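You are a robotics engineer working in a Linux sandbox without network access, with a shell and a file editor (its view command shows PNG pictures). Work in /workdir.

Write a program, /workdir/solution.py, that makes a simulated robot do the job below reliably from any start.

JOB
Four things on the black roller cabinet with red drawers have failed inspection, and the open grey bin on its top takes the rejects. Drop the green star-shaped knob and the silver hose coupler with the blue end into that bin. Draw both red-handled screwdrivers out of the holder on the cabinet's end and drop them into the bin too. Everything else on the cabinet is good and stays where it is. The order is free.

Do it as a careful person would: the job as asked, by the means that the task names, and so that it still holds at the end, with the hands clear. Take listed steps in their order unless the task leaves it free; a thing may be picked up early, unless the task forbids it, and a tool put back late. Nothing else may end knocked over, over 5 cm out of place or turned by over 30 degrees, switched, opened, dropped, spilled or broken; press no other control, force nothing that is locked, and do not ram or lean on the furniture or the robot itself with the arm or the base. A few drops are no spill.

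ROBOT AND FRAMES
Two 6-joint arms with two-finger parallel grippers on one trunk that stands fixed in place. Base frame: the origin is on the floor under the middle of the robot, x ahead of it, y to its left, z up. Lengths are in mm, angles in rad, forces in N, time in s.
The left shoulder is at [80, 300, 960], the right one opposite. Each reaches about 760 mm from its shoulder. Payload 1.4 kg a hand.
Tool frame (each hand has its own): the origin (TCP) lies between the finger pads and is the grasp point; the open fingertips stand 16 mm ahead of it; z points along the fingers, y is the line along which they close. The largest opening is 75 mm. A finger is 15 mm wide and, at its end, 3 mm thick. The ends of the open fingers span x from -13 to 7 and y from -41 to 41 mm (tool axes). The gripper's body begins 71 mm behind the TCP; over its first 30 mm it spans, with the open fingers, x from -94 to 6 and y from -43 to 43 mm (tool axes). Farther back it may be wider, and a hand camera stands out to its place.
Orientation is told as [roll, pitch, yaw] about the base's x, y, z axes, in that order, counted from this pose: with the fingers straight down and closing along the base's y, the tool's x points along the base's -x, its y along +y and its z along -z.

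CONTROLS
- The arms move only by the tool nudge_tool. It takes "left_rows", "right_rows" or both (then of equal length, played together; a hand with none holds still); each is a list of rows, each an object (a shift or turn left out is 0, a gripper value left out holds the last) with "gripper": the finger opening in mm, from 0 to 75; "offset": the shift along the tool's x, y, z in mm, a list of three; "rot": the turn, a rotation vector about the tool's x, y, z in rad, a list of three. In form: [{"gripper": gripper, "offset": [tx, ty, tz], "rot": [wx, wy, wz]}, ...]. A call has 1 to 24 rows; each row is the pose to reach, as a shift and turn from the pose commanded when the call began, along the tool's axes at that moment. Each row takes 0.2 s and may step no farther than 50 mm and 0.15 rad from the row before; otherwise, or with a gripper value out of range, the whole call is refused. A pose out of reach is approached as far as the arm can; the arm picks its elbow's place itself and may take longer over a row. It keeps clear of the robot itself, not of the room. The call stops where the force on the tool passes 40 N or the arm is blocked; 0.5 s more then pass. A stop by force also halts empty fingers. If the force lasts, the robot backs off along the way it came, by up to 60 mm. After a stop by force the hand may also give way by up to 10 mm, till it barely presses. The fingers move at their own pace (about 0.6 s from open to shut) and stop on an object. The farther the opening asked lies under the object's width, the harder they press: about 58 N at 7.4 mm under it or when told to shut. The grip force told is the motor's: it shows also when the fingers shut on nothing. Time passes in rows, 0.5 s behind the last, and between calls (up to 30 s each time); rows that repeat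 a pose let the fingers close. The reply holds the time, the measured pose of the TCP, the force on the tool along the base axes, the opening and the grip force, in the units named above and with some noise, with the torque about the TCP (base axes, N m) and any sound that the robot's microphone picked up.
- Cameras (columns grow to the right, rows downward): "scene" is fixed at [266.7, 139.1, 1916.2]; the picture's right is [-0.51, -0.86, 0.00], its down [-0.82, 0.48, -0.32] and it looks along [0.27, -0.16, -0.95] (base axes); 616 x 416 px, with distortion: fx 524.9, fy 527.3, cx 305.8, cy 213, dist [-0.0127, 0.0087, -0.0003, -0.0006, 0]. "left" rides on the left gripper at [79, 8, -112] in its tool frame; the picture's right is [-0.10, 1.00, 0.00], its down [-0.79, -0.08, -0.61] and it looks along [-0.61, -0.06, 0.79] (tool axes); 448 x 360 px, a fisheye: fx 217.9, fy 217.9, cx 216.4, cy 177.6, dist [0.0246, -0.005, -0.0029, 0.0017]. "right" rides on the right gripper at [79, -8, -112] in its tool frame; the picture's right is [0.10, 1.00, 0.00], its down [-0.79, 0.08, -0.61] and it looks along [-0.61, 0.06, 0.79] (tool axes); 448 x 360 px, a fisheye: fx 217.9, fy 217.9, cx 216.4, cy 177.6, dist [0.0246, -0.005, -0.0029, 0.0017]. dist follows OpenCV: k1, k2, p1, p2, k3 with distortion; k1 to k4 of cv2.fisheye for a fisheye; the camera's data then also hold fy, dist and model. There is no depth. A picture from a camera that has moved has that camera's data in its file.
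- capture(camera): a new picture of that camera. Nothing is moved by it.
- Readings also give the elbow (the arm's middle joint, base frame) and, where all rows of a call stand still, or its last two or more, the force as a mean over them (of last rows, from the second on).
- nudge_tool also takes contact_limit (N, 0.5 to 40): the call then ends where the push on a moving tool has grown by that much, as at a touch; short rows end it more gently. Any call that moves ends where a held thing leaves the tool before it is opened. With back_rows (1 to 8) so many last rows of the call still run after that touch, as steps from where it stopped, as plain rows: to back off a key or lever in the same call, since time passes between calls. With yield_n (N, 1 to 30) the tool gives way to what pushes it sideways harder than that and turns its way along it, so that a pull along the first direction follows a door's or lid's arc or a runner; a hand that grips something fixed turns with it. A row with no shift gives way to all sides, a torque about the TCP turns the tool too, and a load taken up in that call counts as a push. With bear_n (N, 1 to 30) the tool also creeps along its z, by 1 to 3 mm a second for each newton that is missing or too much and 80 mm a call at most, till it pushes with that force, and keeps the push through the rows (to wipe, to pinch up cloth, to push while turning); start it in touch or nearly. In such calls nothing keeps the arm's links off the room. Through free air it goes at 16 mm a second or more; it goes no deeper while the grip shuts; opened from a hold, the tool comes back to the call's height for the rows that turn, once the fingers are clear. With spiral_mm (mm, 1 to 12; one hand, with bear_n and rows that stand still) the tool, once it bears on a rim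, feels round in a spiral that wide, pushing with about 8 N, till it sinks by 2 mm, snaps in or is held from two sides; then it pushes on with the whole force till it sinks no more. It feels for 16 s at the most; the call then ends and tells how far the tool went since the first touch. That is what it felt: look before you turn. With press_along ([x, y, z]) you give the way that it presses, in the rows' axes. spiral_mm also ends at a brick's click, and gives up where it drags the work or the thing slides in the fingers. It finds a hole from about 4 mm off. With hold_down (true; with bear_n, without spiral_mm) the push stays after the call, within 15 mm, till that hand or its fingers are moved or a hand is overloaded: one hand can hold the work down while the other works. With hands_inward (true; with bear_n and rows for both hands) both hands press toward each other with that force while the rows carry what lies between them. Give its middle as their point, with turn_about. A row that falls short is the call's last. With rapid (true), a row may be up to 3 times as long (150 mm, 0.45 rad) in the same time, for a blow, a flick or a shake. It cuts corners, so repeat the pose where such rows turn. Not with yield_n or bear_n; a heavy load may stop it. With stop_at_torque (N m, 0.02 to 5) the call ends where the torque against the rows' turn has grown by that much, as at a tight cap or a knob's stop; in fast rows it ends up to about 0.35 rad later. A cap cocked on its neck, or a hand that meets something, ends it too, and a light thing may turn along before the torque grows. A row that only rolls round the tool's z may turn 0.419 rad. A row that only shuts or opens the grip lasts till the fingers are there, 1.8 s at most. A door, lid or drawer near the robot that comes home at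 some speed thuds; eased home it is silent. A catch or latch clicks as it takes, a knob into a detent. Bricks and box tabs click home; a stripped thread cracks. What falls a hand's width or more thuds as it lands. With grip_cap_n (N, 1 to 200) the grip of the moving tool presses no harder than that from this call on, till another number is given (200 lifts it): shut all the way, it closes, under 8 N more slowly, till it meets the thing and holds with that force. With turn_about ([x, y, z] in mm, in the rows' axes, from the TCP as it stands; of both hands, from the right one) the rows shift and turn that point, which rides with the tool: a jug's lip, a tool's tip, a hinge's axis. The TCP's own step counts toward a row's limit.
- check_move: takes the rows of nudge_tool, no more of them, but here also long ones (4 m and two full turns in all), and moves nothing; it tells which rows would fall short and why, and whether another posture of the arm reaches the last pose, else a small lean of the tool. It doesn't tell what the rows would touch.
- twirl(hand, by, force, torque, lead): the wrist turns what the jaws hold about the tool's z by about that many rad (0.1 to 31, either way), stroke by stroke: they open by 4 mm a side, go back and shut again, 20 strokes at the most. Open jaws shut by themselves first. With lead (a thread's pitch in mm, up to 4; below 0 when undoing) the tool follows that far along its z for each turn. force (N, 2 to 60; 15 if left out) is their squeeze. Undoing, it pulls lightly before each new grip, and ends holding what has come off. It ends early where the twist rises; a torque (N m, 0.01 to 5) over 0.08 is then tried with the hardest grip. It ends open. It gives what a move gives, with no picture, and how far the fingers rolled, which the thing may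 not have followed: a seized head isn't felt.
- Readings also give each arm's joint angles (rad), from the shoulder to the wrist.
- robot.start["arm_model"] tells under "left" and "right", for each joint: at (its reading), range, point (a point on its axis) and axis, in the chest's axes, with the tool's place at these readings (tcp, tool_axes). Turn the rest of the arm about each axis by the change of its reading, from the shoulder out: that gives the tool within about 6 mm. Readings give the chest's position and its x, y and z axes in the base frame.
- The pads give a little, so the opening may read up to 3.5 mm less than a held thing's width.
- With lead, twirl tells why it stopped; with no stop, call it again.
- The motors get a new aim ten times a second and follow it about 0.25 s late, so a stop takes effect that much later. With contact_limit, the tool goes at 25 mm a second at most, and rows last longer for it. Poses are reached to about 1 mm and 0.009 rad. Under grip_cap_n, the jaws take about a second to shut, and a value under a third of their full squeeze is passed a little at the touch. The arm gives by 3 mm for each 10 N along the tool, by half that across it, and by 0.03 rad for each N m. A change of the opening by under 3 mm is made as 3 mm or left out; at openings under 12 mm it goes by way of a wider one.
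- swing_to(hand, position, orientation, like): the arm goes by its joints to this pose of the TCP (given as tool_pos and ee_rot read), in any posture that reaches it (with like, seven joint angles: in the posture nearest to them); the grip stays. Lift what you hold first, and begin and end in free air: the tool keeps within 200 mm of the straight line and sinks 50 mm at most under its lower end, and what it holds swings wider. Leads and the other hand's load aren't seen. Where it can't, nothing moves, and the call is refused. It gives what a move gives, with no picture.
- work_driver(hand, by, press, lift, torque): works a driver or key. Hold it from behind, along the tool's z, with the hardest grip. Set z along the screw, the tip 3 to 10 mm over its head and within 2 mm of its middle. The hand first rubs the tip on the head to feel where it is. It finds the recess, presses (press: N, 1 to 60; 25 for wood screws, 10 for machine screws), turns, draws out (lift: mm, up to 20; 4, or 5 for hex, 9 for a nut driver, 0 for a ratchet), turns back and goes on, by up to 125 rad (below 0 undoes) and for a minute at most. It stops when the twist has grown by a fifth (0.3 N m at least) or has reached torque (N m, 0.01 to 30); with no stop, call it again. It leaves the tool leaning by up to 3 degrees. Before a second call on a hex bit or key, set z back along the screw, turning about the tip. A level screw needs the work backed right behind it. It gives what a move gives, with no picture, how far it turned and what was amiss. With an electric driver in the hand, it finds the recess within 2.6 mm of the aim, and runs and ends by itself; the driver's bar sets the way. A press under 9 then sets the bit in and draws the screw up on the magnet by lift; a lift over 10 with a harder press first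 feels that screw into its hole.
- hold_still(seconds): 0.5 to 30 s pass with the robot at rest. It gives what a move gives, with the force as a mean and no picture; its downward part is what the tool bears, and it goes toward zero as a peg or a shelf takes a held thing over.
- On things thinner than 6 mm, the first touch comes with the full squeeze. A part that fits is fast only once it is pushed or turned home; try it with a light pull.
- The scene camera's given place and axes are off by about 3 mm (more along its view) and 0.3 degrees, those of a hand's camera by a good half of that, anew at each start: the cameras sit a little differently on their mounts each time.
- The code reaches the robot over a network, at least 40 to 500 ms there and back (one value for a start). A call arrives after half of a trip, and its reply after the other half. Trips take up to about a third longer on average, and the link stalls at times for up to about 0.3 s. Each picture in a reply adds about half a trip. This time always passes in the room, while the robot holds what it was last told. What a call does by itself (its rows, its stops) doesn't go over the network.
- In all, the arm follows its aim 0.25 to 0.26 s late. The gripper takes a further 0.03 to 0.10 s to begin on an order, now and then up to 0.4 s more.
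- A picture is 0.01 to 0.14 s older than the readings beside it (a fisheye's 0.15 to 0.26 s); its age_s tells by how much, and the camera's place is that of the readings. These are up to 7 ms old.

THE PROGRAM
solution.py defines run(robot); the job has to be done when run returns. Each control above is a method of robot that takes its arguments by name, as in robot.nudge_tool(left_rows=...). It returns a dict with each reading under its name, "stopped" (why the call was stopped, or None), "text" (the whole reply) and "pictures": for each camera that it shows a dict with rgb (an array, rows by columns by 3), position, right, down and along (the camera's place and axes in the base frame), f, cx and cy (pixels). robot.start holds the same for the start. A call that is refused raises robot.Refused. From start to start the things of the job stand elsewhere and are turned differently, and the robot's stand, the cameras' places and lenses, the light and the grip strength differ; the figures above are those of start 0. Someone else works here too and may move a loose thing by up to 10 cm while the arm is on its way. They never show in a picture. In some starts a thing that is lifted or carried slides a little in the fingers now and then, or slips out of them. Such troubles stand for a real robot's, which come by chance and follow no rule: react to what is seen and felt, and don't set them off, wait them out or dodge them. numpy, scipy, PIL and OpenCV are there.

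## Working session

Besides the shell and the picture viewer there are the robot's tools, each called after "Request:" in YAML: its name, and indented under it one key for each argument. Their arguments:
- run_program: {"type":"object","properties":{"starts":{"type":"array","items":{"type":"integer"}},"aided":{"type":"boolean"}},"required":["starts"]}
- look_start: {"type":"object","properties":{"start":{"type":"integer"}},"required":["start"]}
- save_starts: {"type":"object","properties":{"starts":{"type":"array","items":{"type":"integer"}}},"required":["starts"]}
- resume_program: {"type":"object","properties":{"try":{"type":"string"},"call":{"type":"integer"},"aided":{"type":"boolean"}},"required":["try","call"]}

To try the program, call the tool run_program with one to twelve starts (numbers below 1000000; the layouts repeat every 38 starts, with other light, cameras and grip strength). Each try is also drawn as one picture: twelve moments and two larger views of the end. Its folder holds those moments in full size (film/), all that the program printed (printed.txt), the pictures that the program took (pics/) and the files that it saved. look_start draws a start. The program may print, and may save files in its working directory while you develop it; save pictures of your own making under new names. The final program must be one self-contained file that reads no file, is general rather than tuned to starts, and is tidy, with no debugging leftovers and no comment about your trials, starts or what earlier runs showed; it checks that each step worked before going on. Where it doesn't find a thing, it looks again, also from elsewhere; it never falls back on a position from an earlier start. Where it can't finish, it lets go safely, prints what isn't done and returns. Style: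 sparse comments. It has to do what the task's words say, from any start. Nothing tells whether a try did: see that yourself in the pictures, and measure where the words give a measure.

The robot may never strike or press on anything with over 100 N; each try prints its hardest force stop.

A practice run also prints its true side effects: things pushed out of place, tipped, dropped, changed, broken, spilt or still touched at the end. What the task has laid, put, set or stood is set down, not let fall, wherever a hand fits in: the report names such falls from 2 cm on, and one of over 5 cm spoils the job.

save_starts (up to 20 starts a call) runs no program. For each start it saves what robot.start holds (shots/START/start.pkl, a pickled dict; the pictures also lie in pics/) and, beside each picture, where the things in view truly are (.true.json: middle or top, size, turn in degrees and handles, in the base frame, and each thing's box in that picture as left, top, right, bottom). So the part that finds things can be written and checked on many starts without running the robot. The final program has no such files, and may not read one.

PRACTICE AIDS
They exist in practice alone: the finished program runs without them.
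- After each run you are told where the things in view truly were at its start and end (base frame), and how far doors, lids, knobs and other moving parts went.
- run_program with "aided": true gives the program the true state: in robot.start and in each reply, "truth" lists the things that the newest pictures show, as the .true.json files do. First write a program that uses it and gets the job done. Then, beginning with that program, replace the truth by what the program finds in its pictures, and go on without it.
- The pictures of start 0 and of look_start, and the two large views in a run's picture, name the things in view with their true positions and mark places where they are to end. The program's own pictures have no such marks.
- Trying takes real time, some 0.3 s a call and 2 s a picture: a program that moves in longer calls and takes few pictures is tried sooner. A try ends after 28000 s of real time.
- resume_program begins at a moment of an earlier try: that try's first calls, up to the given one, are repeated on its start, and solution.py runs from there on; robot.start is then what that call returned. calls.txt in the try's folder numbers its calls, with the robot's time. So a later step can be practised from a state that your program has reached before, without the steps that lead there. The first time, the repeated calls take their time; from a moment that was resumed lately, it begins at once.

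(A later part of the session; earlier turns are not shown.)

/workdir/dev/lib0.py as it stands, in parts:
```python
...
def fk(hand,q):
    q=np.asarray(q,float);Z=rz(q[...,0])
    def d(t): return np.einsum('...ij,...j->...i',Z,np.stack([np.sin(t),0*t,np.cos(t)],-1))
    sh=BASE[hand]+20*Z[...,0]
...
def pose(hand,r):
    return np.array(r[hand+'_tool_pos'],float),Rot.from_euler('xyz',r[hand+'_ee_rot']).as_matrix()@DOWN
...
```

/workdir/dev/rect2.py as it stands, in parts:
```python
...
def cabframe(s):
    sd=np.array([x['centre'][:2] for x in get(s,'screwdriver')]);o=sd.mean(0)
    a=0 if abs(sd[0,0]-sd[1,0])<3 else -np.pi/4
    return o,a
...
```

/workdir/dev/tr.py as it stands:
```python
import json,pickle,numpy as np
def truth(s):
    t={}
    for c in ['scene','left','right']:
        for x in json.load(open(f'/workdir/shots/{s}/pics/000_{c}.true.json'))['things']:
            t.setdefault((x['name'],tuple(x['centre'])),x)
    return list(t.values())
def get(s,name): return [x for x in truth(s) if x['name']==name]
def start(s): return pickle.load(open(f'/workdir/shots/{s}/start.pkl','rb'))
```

View /workdir/view/a.png

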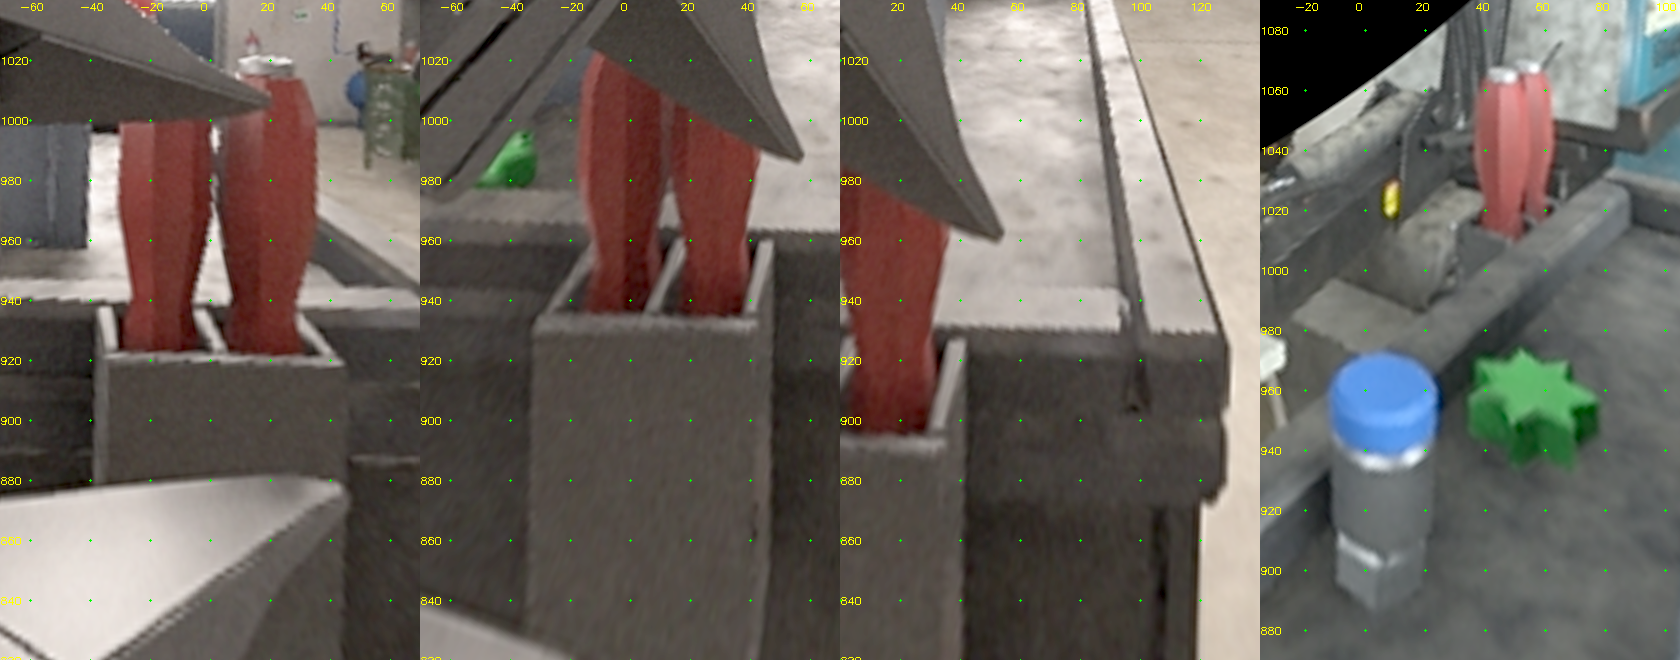

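```bash
cd /workdir/dev; cat > p1.py <<'E'
"""Drop the star knob, the hose coupler and both screwdrivers into the grey bin.

Lengths are in mm, angles in rad, places in the robot's base frame.
"""
from dataclasses import dataclass, field, replace

import cv2
import numpy as np
from scipy.spatial.transform import Rotation

# ---------------------------------------------------------------- geometry

UP = np.array([0.0, 0.0, 1.0])


def turn(axis, angle):
    """Rotation matrices about coordinate axis 0, 1 or 2."""
    angle = np.asarray(angle, float)
    i, j = (axis + 1) % 3, (axis + 2) % 3
    m = np.zeros(angle.shape + (3, 3))
    m[..., axis, axis] = 1
    m[..., i, i] = m[..., j, j] = np.cos(angle)
    m[..., j, i] = np.sin(angle)
    m[..., i, j] = -m[..., j, i]
    return m


def unit(v):
    v = np.asarray(v, float)
    return v / np.maximum(np.linalg.norm(v, axis=-1, keepdims=True), 1e-9)


def apply(rot, v):
    return np.einsum("...ij,...j->...i", rot, v)


def inverse(rot):
    return np.swapaxes(rot, -1, -2)


def angle_between(a, b):
    return np.arccos(np.clip((np.sum(a * b, (-1, -2)) - 1) / 2, -1, 1))


def frame_along(z):
    """Frames whose z axis is the given direction."""
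    z = unit(z)
    return turn(2, np.arctan2(z[..., 1], z[..., 0])) @ turn(1, np.arccos(np.clip(z[..., 2], -1, 1)))


def grid(*axes):
    return [g.ravel() for g in np.meshgrid(*axes, indexing="ij")]


# ---------------------------------------------------------------- the robot

HANDS = ("left", "right")
BASE = {"left": np.array([60.0, 300.0, 960.0]), "right": np.array([60.0, -300.0, 960.0])}
SHOULDER, UPPER_ARM, FOREARM, FOREARM_BEND, WRIST = 20.0, 264.0, 252.2, 0.2404, 74.1
WRIST_TO_TCP = np.array([44.0, 0.0, 166.2])
JOINT_MIN = np.array([-2.0, -1.2, 0.45, -1.536, -1.42, -2.059])
JOINT_MAX = np.array([2.0, 2.0, 2.9, 1.536, 1.42, 2.059])
FINGERS_DOWN = np.diag([-1.0, 1.0, -1.0])
CAMERA = np.array([79.0, 0.0, -112.0])
FULL_OPEN = 75.0
# Rows of z, lowest x and thickness of a finger; its straight edge lies at x = 6.
FINGER = np.array([[16, -8, 3], [8, -15, 6], [0, -22, 9], [-12, -34, 13], [-25, -48, 18],
                   [-38, -66, 23], [-50, -96, 29], [-68, -96, 29]], float)


def other(hand):
    return HANDS[hand == "left"]


def forward(hand, q):
    """TCP, tool axes and the arm's (shoulder, elbow, wrist, tool root, wrist motor side)."""
    swing = turn(2, q[..., 0])

    def link(angle):
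        return apply(swing, np.stack([np.sin(angle), 0 * angle, np.cos(angle)], -1))

    pitch = q[..., 1] + q[..., 2] + q[..., 3]
    shoulder = BASE[hand] + SHOULDER * swing[..., 0]
    elbow = shoulder + UPPER_ARM * link(q[..., 1])
    wrist = elbow + FOREARM * link(q[..., 1] + q[..., 2] - FOREARM_BEND)
    root = wrist + WRIST * link(pitch)
    rot = swing @ turn(1, pitch) @ turn(0, q[..., 4]) @ turn(2, q[..., 5])
    return root + rot @ WRIST_TO_TCP, rot, (shoulder, elbow, wrist, root, link(pitch - np.pi / 2))


def joint_room(q):
    return np.minimum(q - JOINT_MIN, JOINT_MAX - q).min(-1)


def solve(hand, pos, rot):
    """Joint angles for tool poses; a pose out of reach has negative joint_room."""
    root = pos - rot @ WRIST_TO_TCP - BASE[hand]
    swing = np.arctan2(root[..., 1], root[..., 0])
    m = turn(2, -swing) @ rot
    pitch = (np.arctan2(m[..., 0, 2], m[..., 2, 2]) + 1) % (2 * np.pi) - 1
    out = np.hypot(root[..., 0], root[..., 1]) - SHOULDER - WRIST * np.sin(pitch)
    up = root[..., 2] - WRIST * np.cos(pitch)
    bend = np.arccos(np.clip((out ** 2 + up ** 2 - UPPER_ARM ** 2 - FOREARM ** 2)
                             / (2 * UPPER_ARM * FOREARM), -1, 1))
    lean = np.arctan2(out, up) - np.arctan2(FOREARM * np.sin(bend), UPPER_ARM + FOREARM * np.cos(bend))
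    elbow = bend + FOREARM_BEND
    return np.stack([swing, lean, elbow, pitch - lean - elbow, -np.arcsin(np.clip(m[..., 1, 2], -1, 1)),
                     np.arctan2(m[..., 1, 0], m[..., 1, 1])], -1)


def hand_balls(opening, fine=True):
    """Balls (x, y, z, radius) in the tool frame that outline the hand."""
    balls = []
    for side in (-1, 1):
        for z, low, thick in FINGER if fine else FINGER[[0, 2, 4, 6]]:
            count = int((6 - low) / (12 if fine else 30)) + 2
            for k, x in enumerate(np.linspace(low, 6, count)):
                if fine:
                    balls.append((x, side * (opening / 2 + thick), z, 0))
                    if k in (0, count - 1) or z > -30:
                        balls.append((x, side * opening / 2, z, 0))
                else:
                    balls.append((x, side * (opening + thick) / 2, z, thick / 2))
    step = 5 if fine else 3
    for x, y in zip(*grid(np.linspace(-84, -4, step), np.linspace(-36, 36, step))):
        balls.append((x, y, -80, 15))
    balls += [(-44, 0, z, 36) for z in (-108, -140, -170)]
    balls += [(x, 0, -122, 14) for x in (5, 25, 45, 65)] + [(87, 0, -121, 28)]
    return np.array(balls, float)


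def arm_balls(hand, q, balls):
    """Centres and radii, in the base frame, of the given tool-frame balls and of the arm's links."""
    pos, rot, (shoulder, elbow, wrist, root, motor) = forward(hand, q)
    links = [root + 60 * motor, wrist + 15 * motor, elbow, (shoulder + elbow) / 2]
    links += [wrist + f * (elbow - wrist) for f in (0.25, 0.5, 0.75)]
    centres = np.concatenate([balls[:, :3] @ inverse(rot) + pos[..., None, :], np.stack(links, -2)], -2)
    return centres, np.r_[balls[:, 3], 48, 52, 60, 50, 48, 52, 56]


# ---------------------------------------------------------------- the things

TRAY_Z, RIM_Z = 900.0, 930.0
# Cabinet frame: x from the middle of the holder's end along the top, y across it.
CABINET_LENGTH, CABINET_HALF, END_RIM, SIDE_RIM = 752.0, 237.0, 26.0, 33.0
POCKET_OUT, POCKET_STEP = 18.0, 35.0
# Bin frame: x across, y from the low front to the back.
BIN_X, BIN_Y, BIN_WALL, BIN_SLOPE_Y = 75.0, 115.0, 3.0, -68.0
BIN_FLOOR, BIN_FRONT, BIN_TOP = TRAY_Z + 3, TRAY_Z + 50, TRAY_Z + 100
KNOB_POINTS, KNOB_TIP, KNOB_VALLEY, KNOB_HALF = 7, 28.0, 17.0, 10.0
# Rows of place along the axis and radius. A screwdriver's origin is its handle's thickest part.
HANDLE = np.array([[-75, 11], [-50, 11], [-15, 15], [0, 15.5], [15, 15], [29, 11]], float)
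DRIVER_TIP, DRIVER_CAP, CAP_RADIUS = -185.0, 35.0, 8.5
COUPLER_HALF, COUPLER_RADIUS, COUPLER_BLUE = 32.0, 17.5, 18.0
WIDTH = {"knob": 52.0, "coupler": 34.0, "screwdriver": 31.0}


@dataclass(eq=False)
class Thing:
    kind: str
    pos: np.ndarray
    rot: np.ndarray

    @property
    def axis(self):
        return self.rot[:, 2]

    def at(self, points):
        return np.asarray(points, float) @ self.rot.T + self.pos

    def local(self, points):
        return (points - self.pos) @ self.rot

    def moved(self, pos, rot):
        """The same thing, given in a frame that has this pose."""
        return replace(self, pos=rot @ self.pos + pos, rot=rot @ self.rot)

    def seen_from(self, pos, rot):
        return self.moved(-rot.T @ pos, rot.T)

    def cylinders(self):
        """Rows of lower end, upper end and radius."""
        return {"knob": [(-KNOB_HALF, KNOB_HALF, KNOB_TIP)],
                "coupler": [(-COUPLER_HALF, COUPLER_HALF, COUPLER_RADIUS)],
                "screwdriver": [(HANDLE[0, 0], DRIVER_CAP, 15.5), (DRIVER_TIP, HANDLE[0, 0], 4)]}[self.kind]

    def balls(self):
        if self.kind == "knob":
            a = np.arange(KNOB_POINTS) * 2 * np.pi / KNOB_POINTS
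            rows = np.c_[19 * np.cos(a), 19 * np.sin(a), 0 * a, 0 * a + 11]
        elif self.kind == "coupler":
            rows = np.array([(0, 0, z, 19.0) for z in (-16, 0, 16)])
        else:
            rows = np.array([(0, 0, z, r) for z, r in ((24, 12), (8, 15.5), (-10, 15.5), (-30, 13.5), (-50, 12), (-66, 12))]
                            + [(0, 0, z, 4) for z in np.linspace(-86, DRIVER_TIP + 3, 9)])
        return np.c_[self.at(rows[:, :3]), rows[:, 3]]


def on_tray(kind, x, y, yaw):
    return Thing(kind, np.array([x, y, 0.0]), turn(2, yaw))


def box_distance(x, y, z, box):
    x0, x1, y0, y1, top = box
    dx, dy, dz = np.maximum(x0 - x, x - x1), np.maximum(y0 - y, y - y1), z - top
    inside = np.minimum(np.maximum(np.maximum(dx, dy), dz), 0)
    return np.sqrt(np.maximum(dx, 0) ** 2 + np.maximum(dy, 0) ** 2 + np.maximum(dz, 0) ** 2) + inside


@dataclass
class World:
    """What the hands have to keep clear of."""
    cabinet: Thing = None
    bin: Thing = None
    holder_y: float = 0.0
    things: list = field(default_factory=list)
    clutter: list = field(default_factory=list)
    bin_level: float = BIN_FLOOR
    idle_arm: tuple = None
    floor_slack: float = 0.0

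    def boxes(self):
        """Pairs of a frame and the boxes (x0, x1, y0, y1, top) that stand in it."""
        half, length = CABINET_HALF, CABINET_LENGTH
        yield on_tray("robot", 0, 0, 0), [(-200, 125, -430, 430, 900)]
        if self.cabinet:
            yield self.cabinet, [
                (0, length, -half, half, TRAY_Z - self.floor_slack), (0, END_RIM, -half, half, RIM_Z),
                (0, length, -half, SIDE_RIM - half, RIM_Z), (0, length, half - SIDE_RIM, half, RIM_Z),
                (0, length, -half - 50, half + 50, TRAY_Z - 50),
                (-40, 0, self.holder_y - 39, self.holder_y + 39, RIM_Z)] + self.clutter
        if self.bin:
            x, y, wall = BIN_X, BIN_Y, BIN_WALL
            yield self.bin, [
                (-x - 5, wall - x, 18 - y, y, BIN_TOP), (x - wall, x + 5, 18 - y, y, BIN_TOP),
                (-x, wall - x, -y, y, BIN_FRONT + 20), (x - wall, x, -y, y, BIN_FRONT + 20),
                (-x, x, y - wall, y, BIN_TOP), (-x, x, -y, wall - y, BIN_FRONT), (-x, x, -y, y, self.bin_level)]

    def distance(self, points):
        shape = points.shape[:-1]
        points = np.ascontiguousarray(points.reshape(-1, 3).T, np.float32)

        def within(frame):
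            return frame.rot.T.astype(np.float32) @ (points - frame.pos.astype(np.float32)[:, None])

        d = np.full(points.shape[1], 1000, np.float32)
        for frame, boxes in self.boxes():
            local = within(frame)
            for box in boxes:
                np.minimum(d, box_distance(*local, np.float32(box)), out=d)
        for thing in self.things:
            x, y, z = within(thing)
            off = np.sqrt(x * x + y * y)
            for low, high, radius in thing.cylinders():
                a, b = off - radius, np.maximum(low - z, z - high)
                gap = np.sqrt(np.maximum(a, 0) ** 2 + np.maximum(b, 0) ** 2) + np.minimum(np.maximum(a, b), 0)
                np.minimum(d, gap, out=d)
        if self.idle_arm:
            pos, rot, (shoulder, elbow, wrist, root, _) = forward(*self.idle_arm)
            for a, b, radius in ((shoulder - 80 * UP, shoulder, 75), (shoulder, elbow, 65), (elbow, wrist, 70),
                                 (root, pos + rot @ [-35, 0, -55], 95), (root, pos + rot @ CAMERA, 45)):
                x, y, z = within(Thing("link", a, frame_along(b - a)))
                z = z - np.clip(z, 0, float(np.linalg.norm(b - a)))
                np.minimum(d, np.sqrt(x * x + y * y + z * z) - radius, out=d)
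        return d.reshape(shape)

    def clearance(self, hand, q, balls):
        centres, radii = arm_balls(hand, q, balls)
        return (self.distance(centres) - radii).min(-1)

    def without(self, thing):
        return replace(self, things=[t for t in self.things if t is not thing])

    def in_holder(self, thing):
        x, y, _ = self.cabinet.local(thing.pos)
        return thing.kind == "screwdriver" and thing.axis[2] > 0.9 and x < 10 and abs(y - self.holder_y) < 50

    def off_tray(self, points):
        """How far points lie outside the tray, seen from above (negative inside)."""
        x, y, _ = np.moveaxis(self.cabinet.local(points), -1, 0)
        return np.maximum(np.maximum(END_RIM - x, x - CABINET_LENGTH), np.abs(y) - CABINET_HALF + SIDE_RIM)

    def off_bin(self, points):
        x, y, _ = np.moveaxis(self.bin.local(points), -1, 0)
        return np.maximum(np.abs(x) - BIN_X, np.abs(y) - BIN_Y) + BIN_WALL

E
cat > p2.py <<'E'

# ---------------------------------------------------------------- planning

JOINT_ROOM = 0.06
DRAW_OUT = 152.0


@dataclass
class Reach:
    """A tool pose with the straight way into it, the straight way out and the opening on the way."""
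    hand: str
    pos: np.ndarray
    rot: np.ndarray
    entry: np.ndarray
    exit: np.ndarray
    opening: float
    score: float


def line_joints(hand, pos, rot, offset, count):
    steps = np.linspace(0, 1, count)[:, None]
    return solve(hand, pos[..., None, :] + steps * offset[..., None, :], rot[..., None, :, :])


def best_first(bound, exact, wanted, batch=60, batches=25):
    """Indices and scores of the best candidates, given an upper bound on each costly exact score."""
    order = np.argsort(-bound)
    order = order[np.isfinite(bound[order])][:batch * batches]
    found = []
    for start in range(0, len(order), batch):
        chunk = order[start:start + batch]
        if len(found) >= wanted and found[wanted - 1][1] >= bound[chunk[0]]:
            break
        found += [pair for pair in zip(chunk, exact(chunk)) if np.isfinite(pair[1])]
        found.sort(key=lambda pair: -pair[1])
    return found[:wanted]


def tightness(gap, least, ample):
    """A cost that is zero for an ample gap and infinite below the least one."""
    return np.where(gap < least, np.inf, (np.maximum(ample - gap, 0) / (ample - least)) ** 2)


def grasp_poses(world, thing):
    """Poses that close across the thing's axis, each with its pitch and a cost of its own."""
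    if thing.kind == "knob":
        spins, pitches = np.arange(2 * KNOB_POINTS) * np.pi / KNOB_POINTS, np.radians(np.arange(45, 126, 5))
    else:
        spins, pitches = np.radians(np.arange(0, 360, 6)), np.radians(np.arange(-42, 180, 6))
    spin, pitch = grid(spins, pitches)
    body = thing.rot if thing.kind == "screwdriver" or thing.axis[2] > -0.5 else thing.rot @ turn(0, np.pi)
    rot = body @ turn(2, spin + np.pi / 2) @ turn(1, np.pi / 2 + pitch)
    point, pad = thing.pos, np.array([-4.0, 0, -2])
    if thing.kind == "knob":
        pad = np.array([-1.0, 0, 9])
    elif thing.kind == "coupler" and abs(thing.axis[2]) > 0.7:
        point = thing.pos + 8 * UP
    pos = point - rot @ pad
    if not world.in_holder(thing):
        tips = np.array([(x, y, 16) for x in (-8, 6) for y in (-38, 38)]) @ inverse(rot) + pos[:, None]
        pos[:, 2] += np.maximum(TRAY_Z + 3.5 - tips[..., 2].min(1), 0)
        cost = 25 * (1 + rot[:, 2, 2]) + 60 * rot[:, 2, 1] ** 2
        cost[(rot[:, 2, 2] > -0.4) | (np.abs(rot[:, 2, 1]) > 0.45)] = np.inf
    else:
        cost = np.where((pitch > 0.1) & (pitch < 2.2), 0, np.inf)
    return pos, rot, pitch, cost


def plan_grasps(world, hand, thing, least=4.0):
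    """The best grasp for each pitch, best first."""
    pos, rot, pitch, cost = grasp_poses(world, thing)
    holder = world.in_holder(thing)
    opening = min(WIDTH[thing.kind] + (24 if holder else 30), FULL_OPEN)
    entry = -65 * rot[:, :, 2]
    exit_ = np.tile(DRAW_OUT * UP, (len(pos), 1)) if holder else 75 * unit(1.5 * UP - rot[:, :, 2])
    q_in, q_out = line_joints(hand, pos, rot, entry, 5), line_joints(hand, pos, rot, exit_, 4)
    room = np.minimum(joint_room(q_in).min(1), joint_room(q_out).min(1))
    bound = -cost - 8 * tightness(room, JOINT_ROOM, 0.25)
    near = replace(world, floor_slack=12)
    rest = near.without(thing)
    target = World(things=[thing])
    wide, shut = hand_balls(opening), hand_balls(WIDTH[thing.kind])

    def exact(i):
        gap = np.minimum(rest.clearance(hand, q_in[i], wide).min(1), rest.clearance(hand, q_out[i], shut).min(1))
        gap = np.minimum(gap, target.clearance(hand, q_in[i], wide).min(1) + 5)
        return bound[i] - 30 * tightness(gap, least, 15)

    grasps = []
    for value in np.unique(pitch[np.isfinite(bound)]):
        for i, score in best_first(np.where(pitch == value, bound, -np.inf), exact, 1, batch=12):
            grasps.append(Reach(hand, pos[i], rot[i], entry[i], exit_[i], opening, score))
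    return sorted(grasps, key=lambda g: -g.score)


def driver_drops(world, held):
    """Tool poses that hold a screwdriver over a diagonal of the bin, its tip toward a corner."""
    sx, sy, slant, slope, rise, spin = grid((-1, 1), (-1, 1), np.radians([26, 30]), np.radians(np.arange(0, 61, 6)),
                                            (0, 15, 30, 50, 75), np.radians(np.arange(0, 360, 10)))
    flat = np.stack([-sx * np.sin(slant), -sy * np.cos(slant), 0 * sx], -1) @ world.bin.rot.T
    axis = flat * np.cos(slope)[:, None] + np.sin(slope)[:, None] * UP
    tip = world.bin.at(np.stack([sx * (BIN_X - 21), sy * (BIN_Y - 20), BIN_FLOOR + 18 + rise], -1))
    centre = tip - DRIVER_TIP * axis
    rot = frame_along(axis) @ turn(2, spin) @ held.rot.T
    fall = centre[:, 2] - 30 * axis[:, 2] - BIN_FLOOR - 15
    # A finger under the handle would steer its fall.
    cost = 0.3 * fall + 0.15 * rise + 25 * rot[:, 2, 1] ** 4 + 3 * (sy > 0) + 25 * np.maximum(slope - 0.6, 0)
    return centre - rot @ held.pos, rot, cost


def small_drops(world, hand, held):
    """Tool poses that hold a small thing low in the bin, away from its low front."""
    x, y, rise, tilt, heading, roll = grid((-34, 0, 34), (-50, -10, 30, 70), (0, 12, 25, 40, 60, 80), np.radians([0, 15, 30, 45, 60]),
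                                           np.radians([-40, 0, 40]), np.radians(np.arange(-100, 101, 25)))
    centre = world.bin.at(np.stack([x, y, 0 * x], -1))
    outward = np.arctan2(centre[:, 1] - BASE[hand][1], centre[:, 0] - BASE[hand][0])
    rot = turn(2, outward + heading) @ turn(1, np.pi - tilt) @ turn(2, roll + heading)
    balls = held.balls()
    below = (rot[:, 2] @ (balls[:, :3] - held.pos).T - balls[:, 3]).min(1)
    centre[:, 2] = world.bin_level + 9 - below + rise
    cost = 0.4 * rise + 0.04 * (70 - y) + 0.04 * np.abs(x) + 25 * rot[:, 2, 1] ** 2 + 4 * tilt
    return centre - rot @ held.pos, rot, cost


def plan_drops(world, hand, held, wanted=1, least=6.0):
    """Ways to let go of a thing (given in the tool frame) inside the bin, best first."""
    driver = held.kind == "screwdriver"
    pos, rot, cost = driver_drops(world, held) if driver else small_drops(world, hand, held)
    keep = joint_room(solve(hand, pos, rot)) > JOINT_ROOM
    pos, rot, cost = (np.repeat(a[keep], 2, 0) for a in (pos, rot, cost))
    opening = min(WIDTH[held.kind] + (24 if driver else 18), FULL_OPEN)
    wide, load = hand_balls(opening), held.balls()
    outline = np.r_[hand_balls(opening, fine=False), load]
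    lowest = (pos[:, 2:] + rot[:, 2] @ outline[:, :3].T - outline[:, 3]).min(1)
    way = unit(UP - (np.arange(len(pos)) % 2)[:, None] * rot[:, :, 2])
    entry = way * (np.maximum(BIN_TOP + 25 - lowest, 30) / way[:, 2])[:, None]
    q = line_joints(hand, pos, rot, entry, 6)
    bound = -cost - 8 * tightness(joint_room(q).min(1), JOINT_ROOM, 0.25)
    empty = replace(world, bin_level=BIN_FLOOR)

    def exact(i):
        score = np.full(len(i), -np.inf)
        fits = world.clearance(hand, q[i, 0], wide) >= least
        i = i[fits]
        gap = np.minimum(world.clearance(hand, q[i], wide), empty.clearance(hand, q[i], load) + 3).min(1)
        score[fits] = bound[i] - 25 * tightness(gap, least, 18)
        return score

    return [Reach(hand, pos[i], rot[i], entry[i], entry[i], opening, score)
            for i, score in best_first(bound, exact, wanted, batches=60)]


def plan_transfers(world, thing, least=4.0):
    """Grasps of either hand that leave a good way to let go in the bin, best first."""
    ranked = []
    for hand in HANDS:
        grasps = plan_grasps(world, hand, thing, least)
        for grasp in grasps[:12 if thing.kind == "screwdriver" else 2]:
            drops = plan_drops(world.without(thing), hand, thing.seen_from(grasp.pos, grasp.rot))
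            if drops:
                ranked.append((grasp.score + drops[0].score, grasp, drops[0]))
    return sorted(ranked, key=lambda entry: -entry[0])

E
cat > t_plan.py <<'E'
import time,sys
exec(open('p1.py').read()+open('p2.py').read())
from tr import truth,get,start
def true_world(s):
    sd=np.array([x['centre'][:2] for x in get(s,'screwdriver')]);o=sd.mean(0)
    a=0 if abs(sd[0,0]-sd[1,0])<3 else -np.pi/4
    c=turn(2,a)@[18,-111,0]+[*o,0];b=get(s,'order bin')[0];k=get(s,'star knob')[0];cp=get(s,'quick coupler')[0]
    w=World(on_tray('cabinet',c[0],c[1],a),on_tray('bin',*b['centre'][:2],np.radians(b['yaw'])),111.)
    w.clutter=[(355,500,-185,35,962),(500,752,-237,237,1040)]
    w.things=[Thing('screwdriver',np.array([*p,985.]),np.eye(3)) for p in sd]+[Thing('knob',np.array(k['centre']),turn(2,np.radians(k['yaw']))),Thing('coupler',np.array(cp['centre']),np.eye(3))]
    return w
def desc(w,t,r):
    sc,g,d=r;held=t.seen_from(g.pos,g.rot);at=held.moved(d.pos,d.rot)
    return f"{g.hand[0]} g{g.score:.0f} d{d.score:.0f} pit{np.degrees(np.arcsin(-g.rot[2,2])):.0f} z{at.pos[2]:.0f}"+(f" sl{np.degrees(np.arcsin(at.axis[2])):.0f} tip{at.at([0,0,-185])[2]:.0f} yz{abs(d.rot[2,1]):.1f}" if t.kind=='screwdriver' else '')
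if __name__=='__main__':
  for s in (list(map(int,sys.argv[1:])) or range(38)):
    w=true_world(s);t0=time.time();out=[]
    for kinds in (['screwdriver'],['screwdriver'],['coupler','knob'],['coupler','knob']):
        R=[(r[0],t) for t in w.things if t.kind in kinds for r in [plan_transfers(w,t)] if r]
        if not R: out.append('NONE');continue
        r,t=max(R,key=lambda x:x[0][0]);out.append(t.kind[0].upper()+' '+desc(w,t,r));w=w.without(t);w.bin_level=BIN_FLOOR+31
    print(s,' | '.join(out),f'{time.time()-t0:.0f}s',flush=True)
E
python3 t_plan.py
```

```text
0 S l g-26 d-43 pit24 z1058 sl48 tip921 yz0.5 | S l g-0 d-42 pit30 z1058 sl48 tip921 yz0.4 | C l g-4 d-13 pit60 z988 | K l g-17 d-18 pit65 z990 1s
1 S l g-14 d-35 pit36 z1030 sl36 tip921 yz0.7 | S l g-0 d-31 pit6 z996 sl24 tip921 yz0.7 | C r g-3 d-8 pit66 z977 | K l g-9 d-11 pit70 z974 1s
2 S l g-20 d-43 pit30 z1045 sl42 tip921 yz0.7 | S r g-0 d-35 pit6 z1030 sl36 tip921 yz0.7 | C r g-6 d-9 pit54 z978 | K l g-9 d-19 pit60 z999 1s
3 S l g-12 d-36 pit42 z1030 sl36 tip921 yz0.7 | S l g-0 d-35 pit6 z1030 sl36 tip921 yz0.7 | C l g-2 d-6 pit66 z977 | K l g-6 d-15 pit55 z982 1s
4 S r g-8 d-26 pit48 z996 sl24 tip921 yz0.6 | S r g-0 d-25 pit42 z996 sl24 tip921 yz0.5 | C r g-1 d-8 pit78 z975 | K r g-1 d-11 pit80 z965 1s
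5 S l g-16 d-33 pit30 z993 sl18 tip936 yz0.7 | S l g-0 d-32 pit24 z996 sl24 tip921 yz0.8 | C r g-1 d-10 pit72 z976 | K l g-6 d-15 pit75 z975 1s
6 S l g-14 d-36 pit42 z1030 sl36 tip921 yz0.7 | S l g-0 d-34 pit54 z1030 sl36 tip921 yz0.5 | K l g-3 d-6 pit70 z962 | C r g-15 d-16 pit72 z999 1s
7 S l g-21 d-36 pit30 z1030 sl36 tip921 yz0.7 | S l g-0 d-30 pit18 z996 sl24 tip921 yz0.7 | C r g-1 d-5 pit78 z975 | K l g-3 d-12 pit60 z973 1s
8 S l g-17 d-42 pit30 z1058 sl48 tip921 yz0.4 | S l g-0 d-37 pit42 z1045 sl42 tip921 yz0.4 | K l g-4 d-18 pit60 z988 | NONE 1s
9 S l g-26 d-43 pit24 z1058 sl48 tip921 yz0.5 | S l g-0 d-38 pit42 z1045 sl42 tip921 yz0.5 | K l g-22 d-21 pit60 z990 | NONE 1s
10 S l g-21 d-35 pit36 z1030 sl36 tip921 yz0.7 | S r g-0 d-30 pit6 z996 sl24 tip921 yz0.7 | C r g-1 d-8 pit78 z975 | K l g-2 d-9 pit65 z960 1s
11 S l g-21 d-35 pit36 z1030 sl36 tip921 yz0.7 | S l g-0 d-31 pit6 z996 sl24 tip921 yz0.7 | C r g-1 d-5 pit72 z976 | K l g-17 d-10 pit70 z962 1s
12 S l g-17 d-40 pit30 z1030 sl36 tip921 yz0.7 | S l g-0 d-37 pit42 z1045 sl42 tip921 yz0.5 | C r g-2 d-12 pit66 z974 | NONE 1s
13 S r g-17 d-38 pit30 z1030 sl36 tip921 yz0.7 | S l g-0 d-27 pit48 z996 sl24 tip921 yz0.6 | C r g-1 d-7 pit78 z975 | K l g-1 d-15 pit75 z976 1s
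14 S r g-8 d-36 pit48 z1045 sl42 tip921 yz0.4 | S l g-4 d-30 pit60 z1030 sl36 tip921 yz0.2 | K r g-0 d-12 pit80 z976 | NONE 2s
15 S l g-17 d-41 pit30 z1014 sl30 tip921 yz0.9 | S l g-0 d-36 pit12 z996 sl24 tip921 yz0.8 | C r g-2 d-12 pit66 z974 | K l g-16 d-17 pit60 z973 1s
16 S r g-26 d-28 pit24 z996 sl24 tip921 yz0.6 | S r g-0 d-29 pit12 z996 sl24 tip921 yz0.7 | C r g-4 d-7 pit60 z977 | K l g-11 d-20 pit65 z990 1s
17 S l g-17 d-36 pit30 z1030 sl36 tip921 yz0.7 | S l g-0 d-35 pit42 z1030 sl36 tip921 yz0.7 | C l g-2 d-5 pit66 z977 | K l g-8 d-13 pit60 z971 1s
18 S l g-16 d-32 pit30 z996 sl24 tip921 yz0.8 | S l g-0 d-28 pit30 z996 sl24 tip921 yz0.7 | C r g-2 d-11 pit66 z987 | K l g-2 d-15 pit70 z974 1s
19 S r g-26 d-43 pit24 z1058 sl48 tip921 yz0.5 | S l g-0 d-36 pit48 z1045 sl42 tip921 yz0.4 | C r g-1 d-16 pit72 z999 | K l g-9 d-22 pit65 z1005 1s
20 S l g-16 d-43 pit30 z1058 sl48 tip921 yz0.4 | S l g-0 d-36 pit48 z1045 sl42 tip921 yz0.4 | C l g-2 d-12 pit66 z987 | K l g-2 d-16 pit65 z990 1s
21 S r g-26 d-32 pit24 z996 sl24 tip921 yz0.8 | S r g-0 d-29 pit6 z993 sl18 tip936 yz0.6 | K l g-2 d-18 pit65 z977 | NONE 1s
22 S r g-11 d-34 pit36 z996 sl24 tip921 yz0.8 | S r g-0 d-28 pit18 z996 sl24 tip921 yz0.7 | C r g-2 d-7 pit72 z976 | K r g-19 d-12 pit55 z972 2s
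23 S l g-12 d-26 pit42 z996 sl24 tip921 yz0.6 | S l g-0 d-26 pit48 z996 sl24 tip921 yz0.5 | C l g-8 d-8 pit42 z978 | K l g-5 d-13 pit60 z971 1s
24 S l g-14 d-33 pit42 z1030 sl36 tip921 yz0.6 | S l g-0 d-28 pit6 z1014 sl30 tip921 yz0.6 | C r g-3 d-6 pit60 z977 | K l g-6 d-12 pit55 z970 1s
25 S l g-16 d-36 pit42 z1030 sl36 tip921 yz0.6 | S l g-0 d-31 pit6 z996 sl24 tip921 yz0.7 | C l g-1 d-5 pit72 z976 | K l g-3 d-8 pit85 z966 1s
26 S l g-21 d-33 pit36 z1030 sl36 tip921 yz0.6 | S r g-0 d-30 pit6 z993 sl18 tip936 yz0.6 | C r g-1 d-8 pit72 z976 | K l g-3 d-7 pit65 z960 1s
27 S l g-16 d-42 pit30 z1030 sl36 tip921 yz0.7 | S l g-0 d-39 pit48 z1045 sl42 tip921 yz0.6 | C r g-4 d-6 pit60 z977 | K l g-24 d-16 pit70 z991 1s
28 S r g-9 d-35 pit42 z1030 sl36 tip921 yz0.7 | S l g-0 d-32 pit18 z996 sl24 tip921 yz0.8 | K r g-8 d-13 pit55 z972 | C r g-30 d-9 pit72 z976 2s
29 S l g-17 d-42 pit30 z1058 sl48 tip921 yz0.4 | S l g-0 d-38 pit42 z1045 sl42 tip921 yz0.5 | C r g-3 d-9 pit60 z977 | K l g-3 d-18 pit60 z988 1s
30 S l g-16 d-40 pit30 z996 sl24 tip921 yz0.9 | S l g-0 d-33 pit12 z996 sl24 tip921 yz0.8 | C r g-1 d-9 pit72 z976 | K l g-19 d-13 pit60 z973 1s
31 S l g-16 d-33 pit30 z993 sl18 tip936 yz0.7 | S l g-0 d-32 pit24 z996 sl24 tip921 yz0.8 | C r g-1 d-10 pit72 z976 | K l g-9 d-15 pit75 z975 1s
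32 S l g-17 d-30 pit30 z996 sl24 tip921 yz0.7 | S l g-0 d-30 pit42 z996 sl24 tip921 yz0.7 | C r g-5 d-8 pit54 z978 | K l g-14 d-15 pit65 z974 1s
33 S l g-14 d-33 pit42 z1030 sl36 tip921 yz0.6 | S l g-0 d-34 pit36 z1030 sl36 tip921 yz0.6 | C l g-2 d-5 pit66 z977 | K l g-4 d-9 pit60 z959 1s
34 S l g-21 d-40 pit36 z1030 sl36 tip921 yz0.7 | S l g-0 d-34 pit54 z1030 sl36 tip921 yz0.5 | K l g-1 d-11 pit80 z965 | C r g-12 d-10 pit72 z976 1s
35 S r g-17 d-42 pit30 z1045 sl42 tip921 yz0.7 | S l g-0 d-27 pit48 z996 sl24 tip921 yz0.6 | K r g-3 d-10 pit65 z971 | C r g-1 d-15 pit78 z975 1s
36 S l g-20 d-40 pit30 z1030 sl36 tip921 yz0.7 | S l g-0 d-36 pit48 z1045 sl42 tip921 yz0.4 | C r g-3 d-7 pit60 z977 | K r g-14 d-15 pit60 z984 1s
37 S l g-14 d-33 pit42 z1030 sl36 tip921 yz0.6 | S l g-0 d-33 pit36 z1030 sl36 tip921 yz0.6 | C l g-4 d-5 pit60 z977 | K l g-11 d-5 pit75 z963 1s
```

```bash
cd /workdir/dev; python3 - <<'E'
s=open('p2.py').read()
a=s.index('def grasp_poses');b=s.index('def plan_grasps')
s=s[:a]+'''def grasp_poses(world, thing):
    """Poses that close across the thing's axis, each with its pitch and a cost of its own."""
    spins, pitches, shallows = np.radians(np.arange(0, 360, 6)), np.radians(np.arange(-42, 180, 6)), (0, 6)
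    body = thing.rot if thing.kind == "screwdriver" or thing.axis[2] > -0.5 else thing.rot @ turn(0, np.pi)
    upright = body[2, 2] > 0.7
    if thing.kind == "knob":
        spins, pitches, shallows = np.arange(2 * KNOB_POINTS) * np.pi / KNOB_POINTS, np.radians(np.arange(45, 126, 5)), (0,)
    elif thing.kind == "coupler" and upright:
        shallows = (0, 6, 12)
    spin, pitch, shallow = grid(spins, pitches, shallows)
    rot = body @ turn(2, spin + np.pi / 2) @ turn(1, np.pi / 2 + pitch)
    if thing.kind == "knob":
        pos = thing.pos - rot @ [-1, 0, 9]
    elif thing.kind == "coupler" and upright:
        pos = thing.pos - rot @ [-3, 0, 0] + (10 + shallow[:, None]) * UP
    else:
        pos = thing.pos - rot @ [-4, 0, -2] - shallow[:, None] * rot[:, :, 2]
    cost = 0.8 * shallow
    if world.in_holder(thing):
        return pos, rot, pitch, np.where((pitch > 0.1) & (pitch < 2.2), cost, np.inf)
    tips = np.array([(x, y, 16) for x in (-8, 6) for y in (-38, 38)]) @ inverse(rot) + pos[:, None]
    pos[:, 2] += np.maximum(TRAY_Z + 3.5 - tips[..., 2].min(1), 0)
    cost = cost + 25 * (1 + rot[:, 2, 2]) + 60 * rot[:, 2, 1] ** 2
    return pos, rot, pitch, np.where((rot[:, 2, 2] < -0.4) & (np.abs(rot[:, 2, 1]) < 0.45), cost, np.inf)


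'''+s[b:]
s+='''
def plan_path(world, hand, start, goal, opening, held=None):
    """A smooth, clear path of joint angles, or None. A held thing is kept over the tray where it can be."""
    load = held.balls() if held else np.zeros((0, 4))
    coarse, fine = np.r_[hand_balls(opening, fine=False), load], np.r_[hand_balls(opening), load]
    least = min(12.0, world.clearance(hand, np.array([start, goal]), fine).min() - 2)
    rng = np.random.default_rng(0)

    def paths(bends, count):
        t = np.linspace(0, 1, count)[:, None]
        return start + t * (goal - start) + np.sin(np.pi * t * [1, 2, 3]) @ bends

    def cost(q):
        centres, radii = arm_balls(hand, q, coarse)
        gap = (world.distance(centres) - radii).min(-1)
        lowest = (centres[..., 2] - radii).min(-1)
        pos, rot, _ = forward(hand, q)
        step = np.linalg.norm(np.diff(pos, axis=1), axis=-1) + 150 * np.linalg.norm(np.diff(q, axis=1), axis=-1)
        price = 1 + (np.maximum(40 - gap, 0) / 12) ** 2 + np.maximum(BIN_TOP + 25 - lowest, 0) / 40
        if held:
            carried = pos + rot @ held.pos
            price += np.maximum(world.off_tray(carried) + 50, 0) / 12 + np.maximum(lowest - BIN_TOP - 60, 0) / 80
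        price += np.maximum(least + 4 - gap, 0) * 20 + np.maximum(0.05 - joint_room(q), 0) * 400
        return ((price[:, 1:] + price[:, :-1]) / 2 * (step + step.mean(1, keepdims=True)) / 2).sum(1)

    for width in (1.0, 1.0, 2.0, 3.0):
        best, mean = np.zeros((3, 6)), np.zeros((3, 6))
        spread = width * np.outer([1, 0.5, 0.25], [0.15, 0.2, 0.2, 0.25, 0.25, 0.25])
        for _ in range(9):
            bends = np.concatenate([[best, mean], mean + spread * rng.standard_normal((90, 3, 6))])
            elite = bends[np.argsort(cost(paths(bends, 24)))[:12]]
            best, mean, spread = elite[0], elite.mean(0), 0.3 * spread + 0.7 * elite.std(0)
        q = paths(best, 120)
        in_range = joint_room(q).min() >= min(0, joint_room(start) - 0.02)
        if in_range and world.clearance(hand, q, fine).min() >= least:
            return q
    return None


def plan_views(world, hand, target, distance, lean, start):
    """Joint angles from which the hand's camera sees the target past its fingertips, best first.

    lean is the wished direction from the target to the camera.
    """
    heading, height, scale, off, roll = grid(np.radians(np.arange(0, 360, 20)), np.radians([30, 42, 54, 66, 78, 89]),
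                                             (0.85, 1, 1.2), (0.2, 0.35), np.radians(np.arange(0, 360, 20)))
    back = np.stack([np.cos(heading) * np.cos(height), np.sin(heading) * np.cos(height), np.sin(height)], -1)
    rot = frame_along(-back) @ turn(2, roll) @ turn(1, off)
    q = solve(hand, target + (distance * scale)[:, None] * back - rot @ CAMERA, rot)
    bound = (-20 * np.arccos(np.clip(back @ unit(lean), -1, 1)) - 15 * np.abs(scale - 1)
             - 1.5 * np.linalg.norm(q - start, axis=-1) - 3 * tightness(joint_room(q), JOINT_ROOM, 0.25))
    balls = hand_balls(FULL_OPEN, fine=False)

    def exact(i):
        centres, radii = arm_balls(hand, q[i], balls)
        gap = np.minimum(world.distance(centres), centres[..., 2] - BIN_TOP) - radii
        return bound[i] - 8 * tightness(gap.min(-1), 25, 50)

    return [q[i] for i, _ in best_first(bound, exact, 3)]

'''
open('p2.py','w').write(s)
E
cat > p4.py <<'E'

# ---------------------------------------------------------------- moving


class Rig:
    """The robot's controls, with moves given in the base frame."""

    def __init__(self, robot):
        self.robot = robot
        self.readings = dict(robot.start)
        self.aim = {hand: self.pose(hand) for hand in HANDS}

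    def pose(self, hand):
        rot = Rotation.from_euler("xyz", self.readings[hand + "_ee_rot"]).as_matrix() @ FINGERS_DOWN
        return np.array(self.readings[hand + "_tool_pos"], float), rot

    def joints(self, hand):
        return solve(hand, *self.pose(hand))

    def opening(self, hand):
        return self.readings[hand + "_opening"]

    def send(self, hand, poses, opening=None, **options):
        """Play poses as the rows of one call; True if nothing stopped it."""
        pos0, rot0 = self.aim[hand]
        rows = [{"offset": ((pos - pos0) @ rot0).tolist(), "rot": Rotation.from_matrix(rot0.T @ rot).as_rotvec().tolist()}
                for pos, rot in poses]
        if opening is not None:
            rows[0]["gripper"] = float(opening)
        reply = self.robot.nudge_tool(**{hand + "_rows": rows}, **options)
        self.readings.update(reply)
        (pos, rot), (aim_pos, aim_rot) = self.pose(hand), poses[-1]
        lost = reply["stopped"] or np.linalg.norm(pos - aim_pos) > 15 or angle_between(rot, aim_rot) > 0.06
        self.aim[hand] = (pos, rot) if lost else (aim_pos, aim_rot)
        return not reply["stopped"]

    def glide(self, hand, pos, rot, step, opening=None, **options):
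        """Follow densely given poses, easing in and out, by about step mm a row."""
        effort = np.maximum(np.linalg.norm(np.diff(pos, axis=0), axis=1) / step, angle_between(rot[1:], rot[:-1]) / 0.11)
        effort = np.r_[0, np.cumsum(effort + 1e-6)]
        calls = int(effort[-1] / 21) + 1
        share = effort[-1] / calls
        count = int(np.ceil(share)) + (2 if share > 2 else 0)
        pace = np.minimum(np.minimum(np.arange(count), np.arange(count)[::-1]) + 1, 3)
        for call in range(calls):
            marks = np.interp(share * (call + np.cumsum(pace) / pace.sum()), effort, np.arange(len(pos)))
            if not self.send(hand, [(pos[i], rot[i]) for i in np.rint(marks).astype(int)], opening, **options):
                return False
        return True

    def follow(self, hand, path, opening=None, step=34):
        """Go along a path of joint angles."""
        t = np.linspace(0, len(path) - 1, 1500)
        pos, rot, _ = forward(hand, np.stack([np.interp(t, np.arange(len(path)), column) for column in path.T], -1))
        return self.glide(hand, pos, rot, step, opening)

    def line(self, hand, pos, rot, step, opening=None, **options):
        """Go straight to a pose, making up for what the arm now lags behind its aim."""
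        (now_pos, now_rot), (aim_pos, aim_rot) = self.pose(hand), self.aim[hand]
        t = np.linspace(0, 1, 300)[:, None]
        turning = Rotation.from_rotvec(t * Rotation.from_matrix(rot @ now_rot.T).as_rotvec()).as_matrix()
        return self.glide(hand, aim_pos + t * (pos - now_pos), turning @ aim_rot, step, opening, **options)

    def settle(self, hand, pos, rot, within, **options):
        for _ in range(3):
            now_pos, now_rot = self.pose(hand)
            if np.linalg.norm(now_pos - pos) < within and angle_between(now_rot, rot) < 0.015:
                break
            if not self.line(hand, pos, rot, 6, **options):
                return False
        return True

    def grip(self, hand, opening):
        self.send(hand, [self.aim[hand]] * 4, opening)
        return self.opening(hand)

E
cat > e3.py <<'E'
import pickle
PARK={'left':np.array([0.55,-0.45,1.75,1.0,0,0]),'right':np.array([-0.55,-0.45,1.75,1.0,0,0])}
class Spy:
    def __init__(s,robot): s.r=robot;s.start=robot.start;s.Refused=robot.Refused;s.log=[];s.n=0;s.state=dict(robot.start)
    def __getattr__(s,name):
        def f(**kw):
            r=getattr(s.r,name)(**kw);s.n+=1;s.state.update(r)
            if name=='capture': s.log.append((s.n,kw['camera'],r['pictures'][kw['camera']],{k:v for k,v in s.state.items() if k not in('pictures','arm_model')}))
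            elif name=='nudge_tool':
                h='left' if 'left_rows' in kw else 'right';extra=[l for l in r['text'].split('\n') if not l.startswith(('left','right','chest','clock'))]
                print(f"  #{s.n} {r['clock']} {h[0]} n{len(kw[h+'_rows'])} {r[h+'_tool_pos']} F{r[h+'_wrist_force']} op{r[h+'_opening']} g{r[h+'_finger_force']}",r['stopped'] or '',*extra)
            return r
        return f
def run(robot):
    spy=Spy(robot)
    try: go(spy)
    finally: pickle.dump(spy.log,open('log.pkl','wb'))
def go(robot):
    rig=Rig(robot)
    def shot(c):
        r=robot.capture(camera=c);rig.readings.update(r);return r['truth']
    def T(tr,n):
        tr=tr['things'] if isinstance(tr,dict) else tr
        return [x for x in tr if x['name']==n]
    for h in HANDS:
        p,R=rig.pose(h);rig.line(h,p+90*UP,R,25)
        rig.follow(h,np.linspace(rig.joints(h),PARK[h],50))
    tr=shot('scene')
    sd=np.array([x['centre'][:2] for x in T(tr,'screwdriver')]);o=sd.mean(0)
    a=0 if abs(sd[0,0]-sd[1,0])<3 else -np.pi/4
    c=turn(2,a)@[18,-111,0]+[*o,0]
    w=World(on_tray('cabinet',c[0],c[1],a),None,111.);w.clutter=[(355,500,-185,35,962),(500,752,-237,237,1040)]
    def update(tr):
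        w.things=[]
        for x in T(tr,'order bin'): w.bin=on_tray('bin',*x['centre'][:2],np.radians(x['yaw']))
        for n,k in (('screwdriver','screwdriver'),('star knob','knob'),('quick coupler','coupler')):
            for x in T(tr,n):
                print(n,x['centre'],x['yaw'],x['tilt'],x['foot_top_z'],'off_bin',round(float(w.off_bin(np.array(x['centre'])))))
                if w.off_bin(np.array(x['centre']))>0 and (k!='screwdriver' or x['tilt']>80):
                    w.things.append(Thing(k,np.array(x['centre'])+(75*UP if k=='screwdriver' else 0),turn(2,np.radians(x['yaw']))))
    update(tr)
    def travel(h,goal,op,held=None):
        w.idle_arm=(other(h),rig.joints(other(h)))
        q=plan_path(w,h,rig.joints(h),goal,op,held)
        assert q is not None
        return rig.follow(h,q,None if held else op)
    mid=np.mean([t.pos for t in w.things]+[w.bin.pos]*2,0);mid[2]=930
    for h in HANDS:
        w.idle_arm=(other(h),rig.joints(other(h)))
        travel(h,plan_views(w,h,mid,340,UP,rig.joints(h))[0],75);shot(h);travel(h,PARK[h],75)
    for n in range(5):
        kinds=['screwdriver'] if any(t.kind=='screwdriver' for t in w.things) else ['knob','coupler']
        w.idle_arm=None
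        R=[(r[0],t) for t in w.things if t.kind in kinds for r in [plan_transfers(w,t)] if r]
        if not R: break
        (sc,g,d),t=max(R,key=lambda x:x[0][0]);h=g.hand;print('==',t.kind,h,g.score,d.score,g.pos.round(),g.rot[:,2].round(2))
        travel(h,solve(h,g.pos+g.entry,g.rot),g.opening);shot(h);shot('scene')
        rig.line(h,g.pos+g.entry*.6,g.rot,10);rig.line(h,g.pos+g.entry*.25,g.rot,8,contact_limit=15);rig.line(h,g.pos,g.rot,5,contact_limit=15)
        rig.settle(h,g.pos,g.rot,1.5,contact_limit=15);shot(h)
        print('grip',rig.grip(h,0));shot(h)
        held=t.seen_from(*rig.pose(h));w.things.remove(t)
        rig.line(h,g.pos+g.exit*.25,g.rot,8);rig.line(h,g.pos+g.exit,g.rot,20)
        shot(h);update(shot('scene'));w.things=[x for x in w.things if np.linalg.norm(x.pos[:2]-rig.pose(h)[0][:2])>25 and x.pos[2]<1000]
        d=plan_drops(w,h,held)[0]
        if travel(h,solve(h,d.pos+d.entry,d.rot),rig.opening(h),held):
            shot(h);shot(other(h));shot('scene')
            rig.line(h,d.pos+d.entry*.35,d.rot,15);rig.line(h,d.pos,d.rot,8,contact_limit=12);shot(h);shot('scene')
            print('planned',held.moved(d.pos,d.rot).at([0,0,-75 if t.kind=='screwdriver' else 0]).round(),[x['centre'] for x in T(rig.readings['truth'],{'knob':'star knob','coupler':'quick coupler'}.get(t.kind,t.kind))])
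            rig.grip(h,d.opening);shot(h);rig.line(h,d.pos+d.exit,d.rot,15)
        travel(h,PARK[h],75);w.bin_level=BIN_FLOOR+31
        update(shot('scene'))
E
cat p1.py p2.py p4.py e3.py > ../solution.py; python3 t_plan.py 8 9 12 14 21 0 16; python3 - <<'E'
exec(open('p1.py').read())
p,R,l=forward('left',np.array([0.55,-0.45,1.75,1.0,0,0]));print(p,R[:,2],l)
E
```

```text
8 S l g-10 d-42 pit30 z1058 sl48 tip921 yz0.4 | S l g-0 d-37 pit42 z1045 sl42 tip921 yz0.4 | K l g-4 d-18 pit60 z988 | C r g-26 d-17 pit54 z990 2s
9 S l g-17 d-42 pit30 z1058 sl48 tip921 yz0.4 | S l g-0 d-38 pit42 z1045 sl42 tip921 yz0.5 | C r g-19 d-3 pit42 z978 | K l g-22 d-21 pit60 z990 1s
12 S l g-10 d-37 pit30 z1030 sl36 tip921 yz0.7 | S l g-0 d-37 pit42 z1045 sl42 tip921 yz0.5 | C r g-2 d-11 pit66 z975 | NONE 1s
14 S l g-8 d-31 pit18 z1014 sl30 tip921 yz0.7 | S l g-0 d-34 pit24 z1030 sl36 tip921 yz0.7 | K r g-0 d-12 pit80 z976 | C l g-33 d-6 pit24 z978 3s
21 S r g-14 d-25 pit12 z978 sl18 tip921 yz0.7 | S r g-0 d-29 pit12 z996 sl24 tip921 yz0.7 | K l g-2 d-18 pit65 z977 | C r g-23 d-5 pit36 z978 2s
0 S l g-14 d-42 pit30 z1058 sl48 tip921 yz0.4 | S l g-0 d-42 pit30 z1058 sl48 tip921 yz0.4 | C l g-3 d-12 pit60 z988 | K l g-17 d-18 pit65 z990 1s
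16 S r g-14 d-27 pit24 z996 sl24 tip921 yz0.7 | S r g-0 d-29 pit12 z996 sl24 tip921 yz0.7 | C r g-3 d-7 pit66 z977 | K l g-11 d-20 pit65 z990 1s
[ 294.44819432  443.74141018 1128.18241017] [ 0.63573198  0.38977059 -0.66627602] (array([ 77.05049044, 310.45374458, 960.        ]), array([ -20.84566856,  250.43309914, 1197.71803502]), array([ 166.67453207,  365.40271173, 1321.09956742]), array([ 213.78227176,  394.28471252, 1271.72851424]), array([0.56801665, 0.34825397, 0.74570521]))
```

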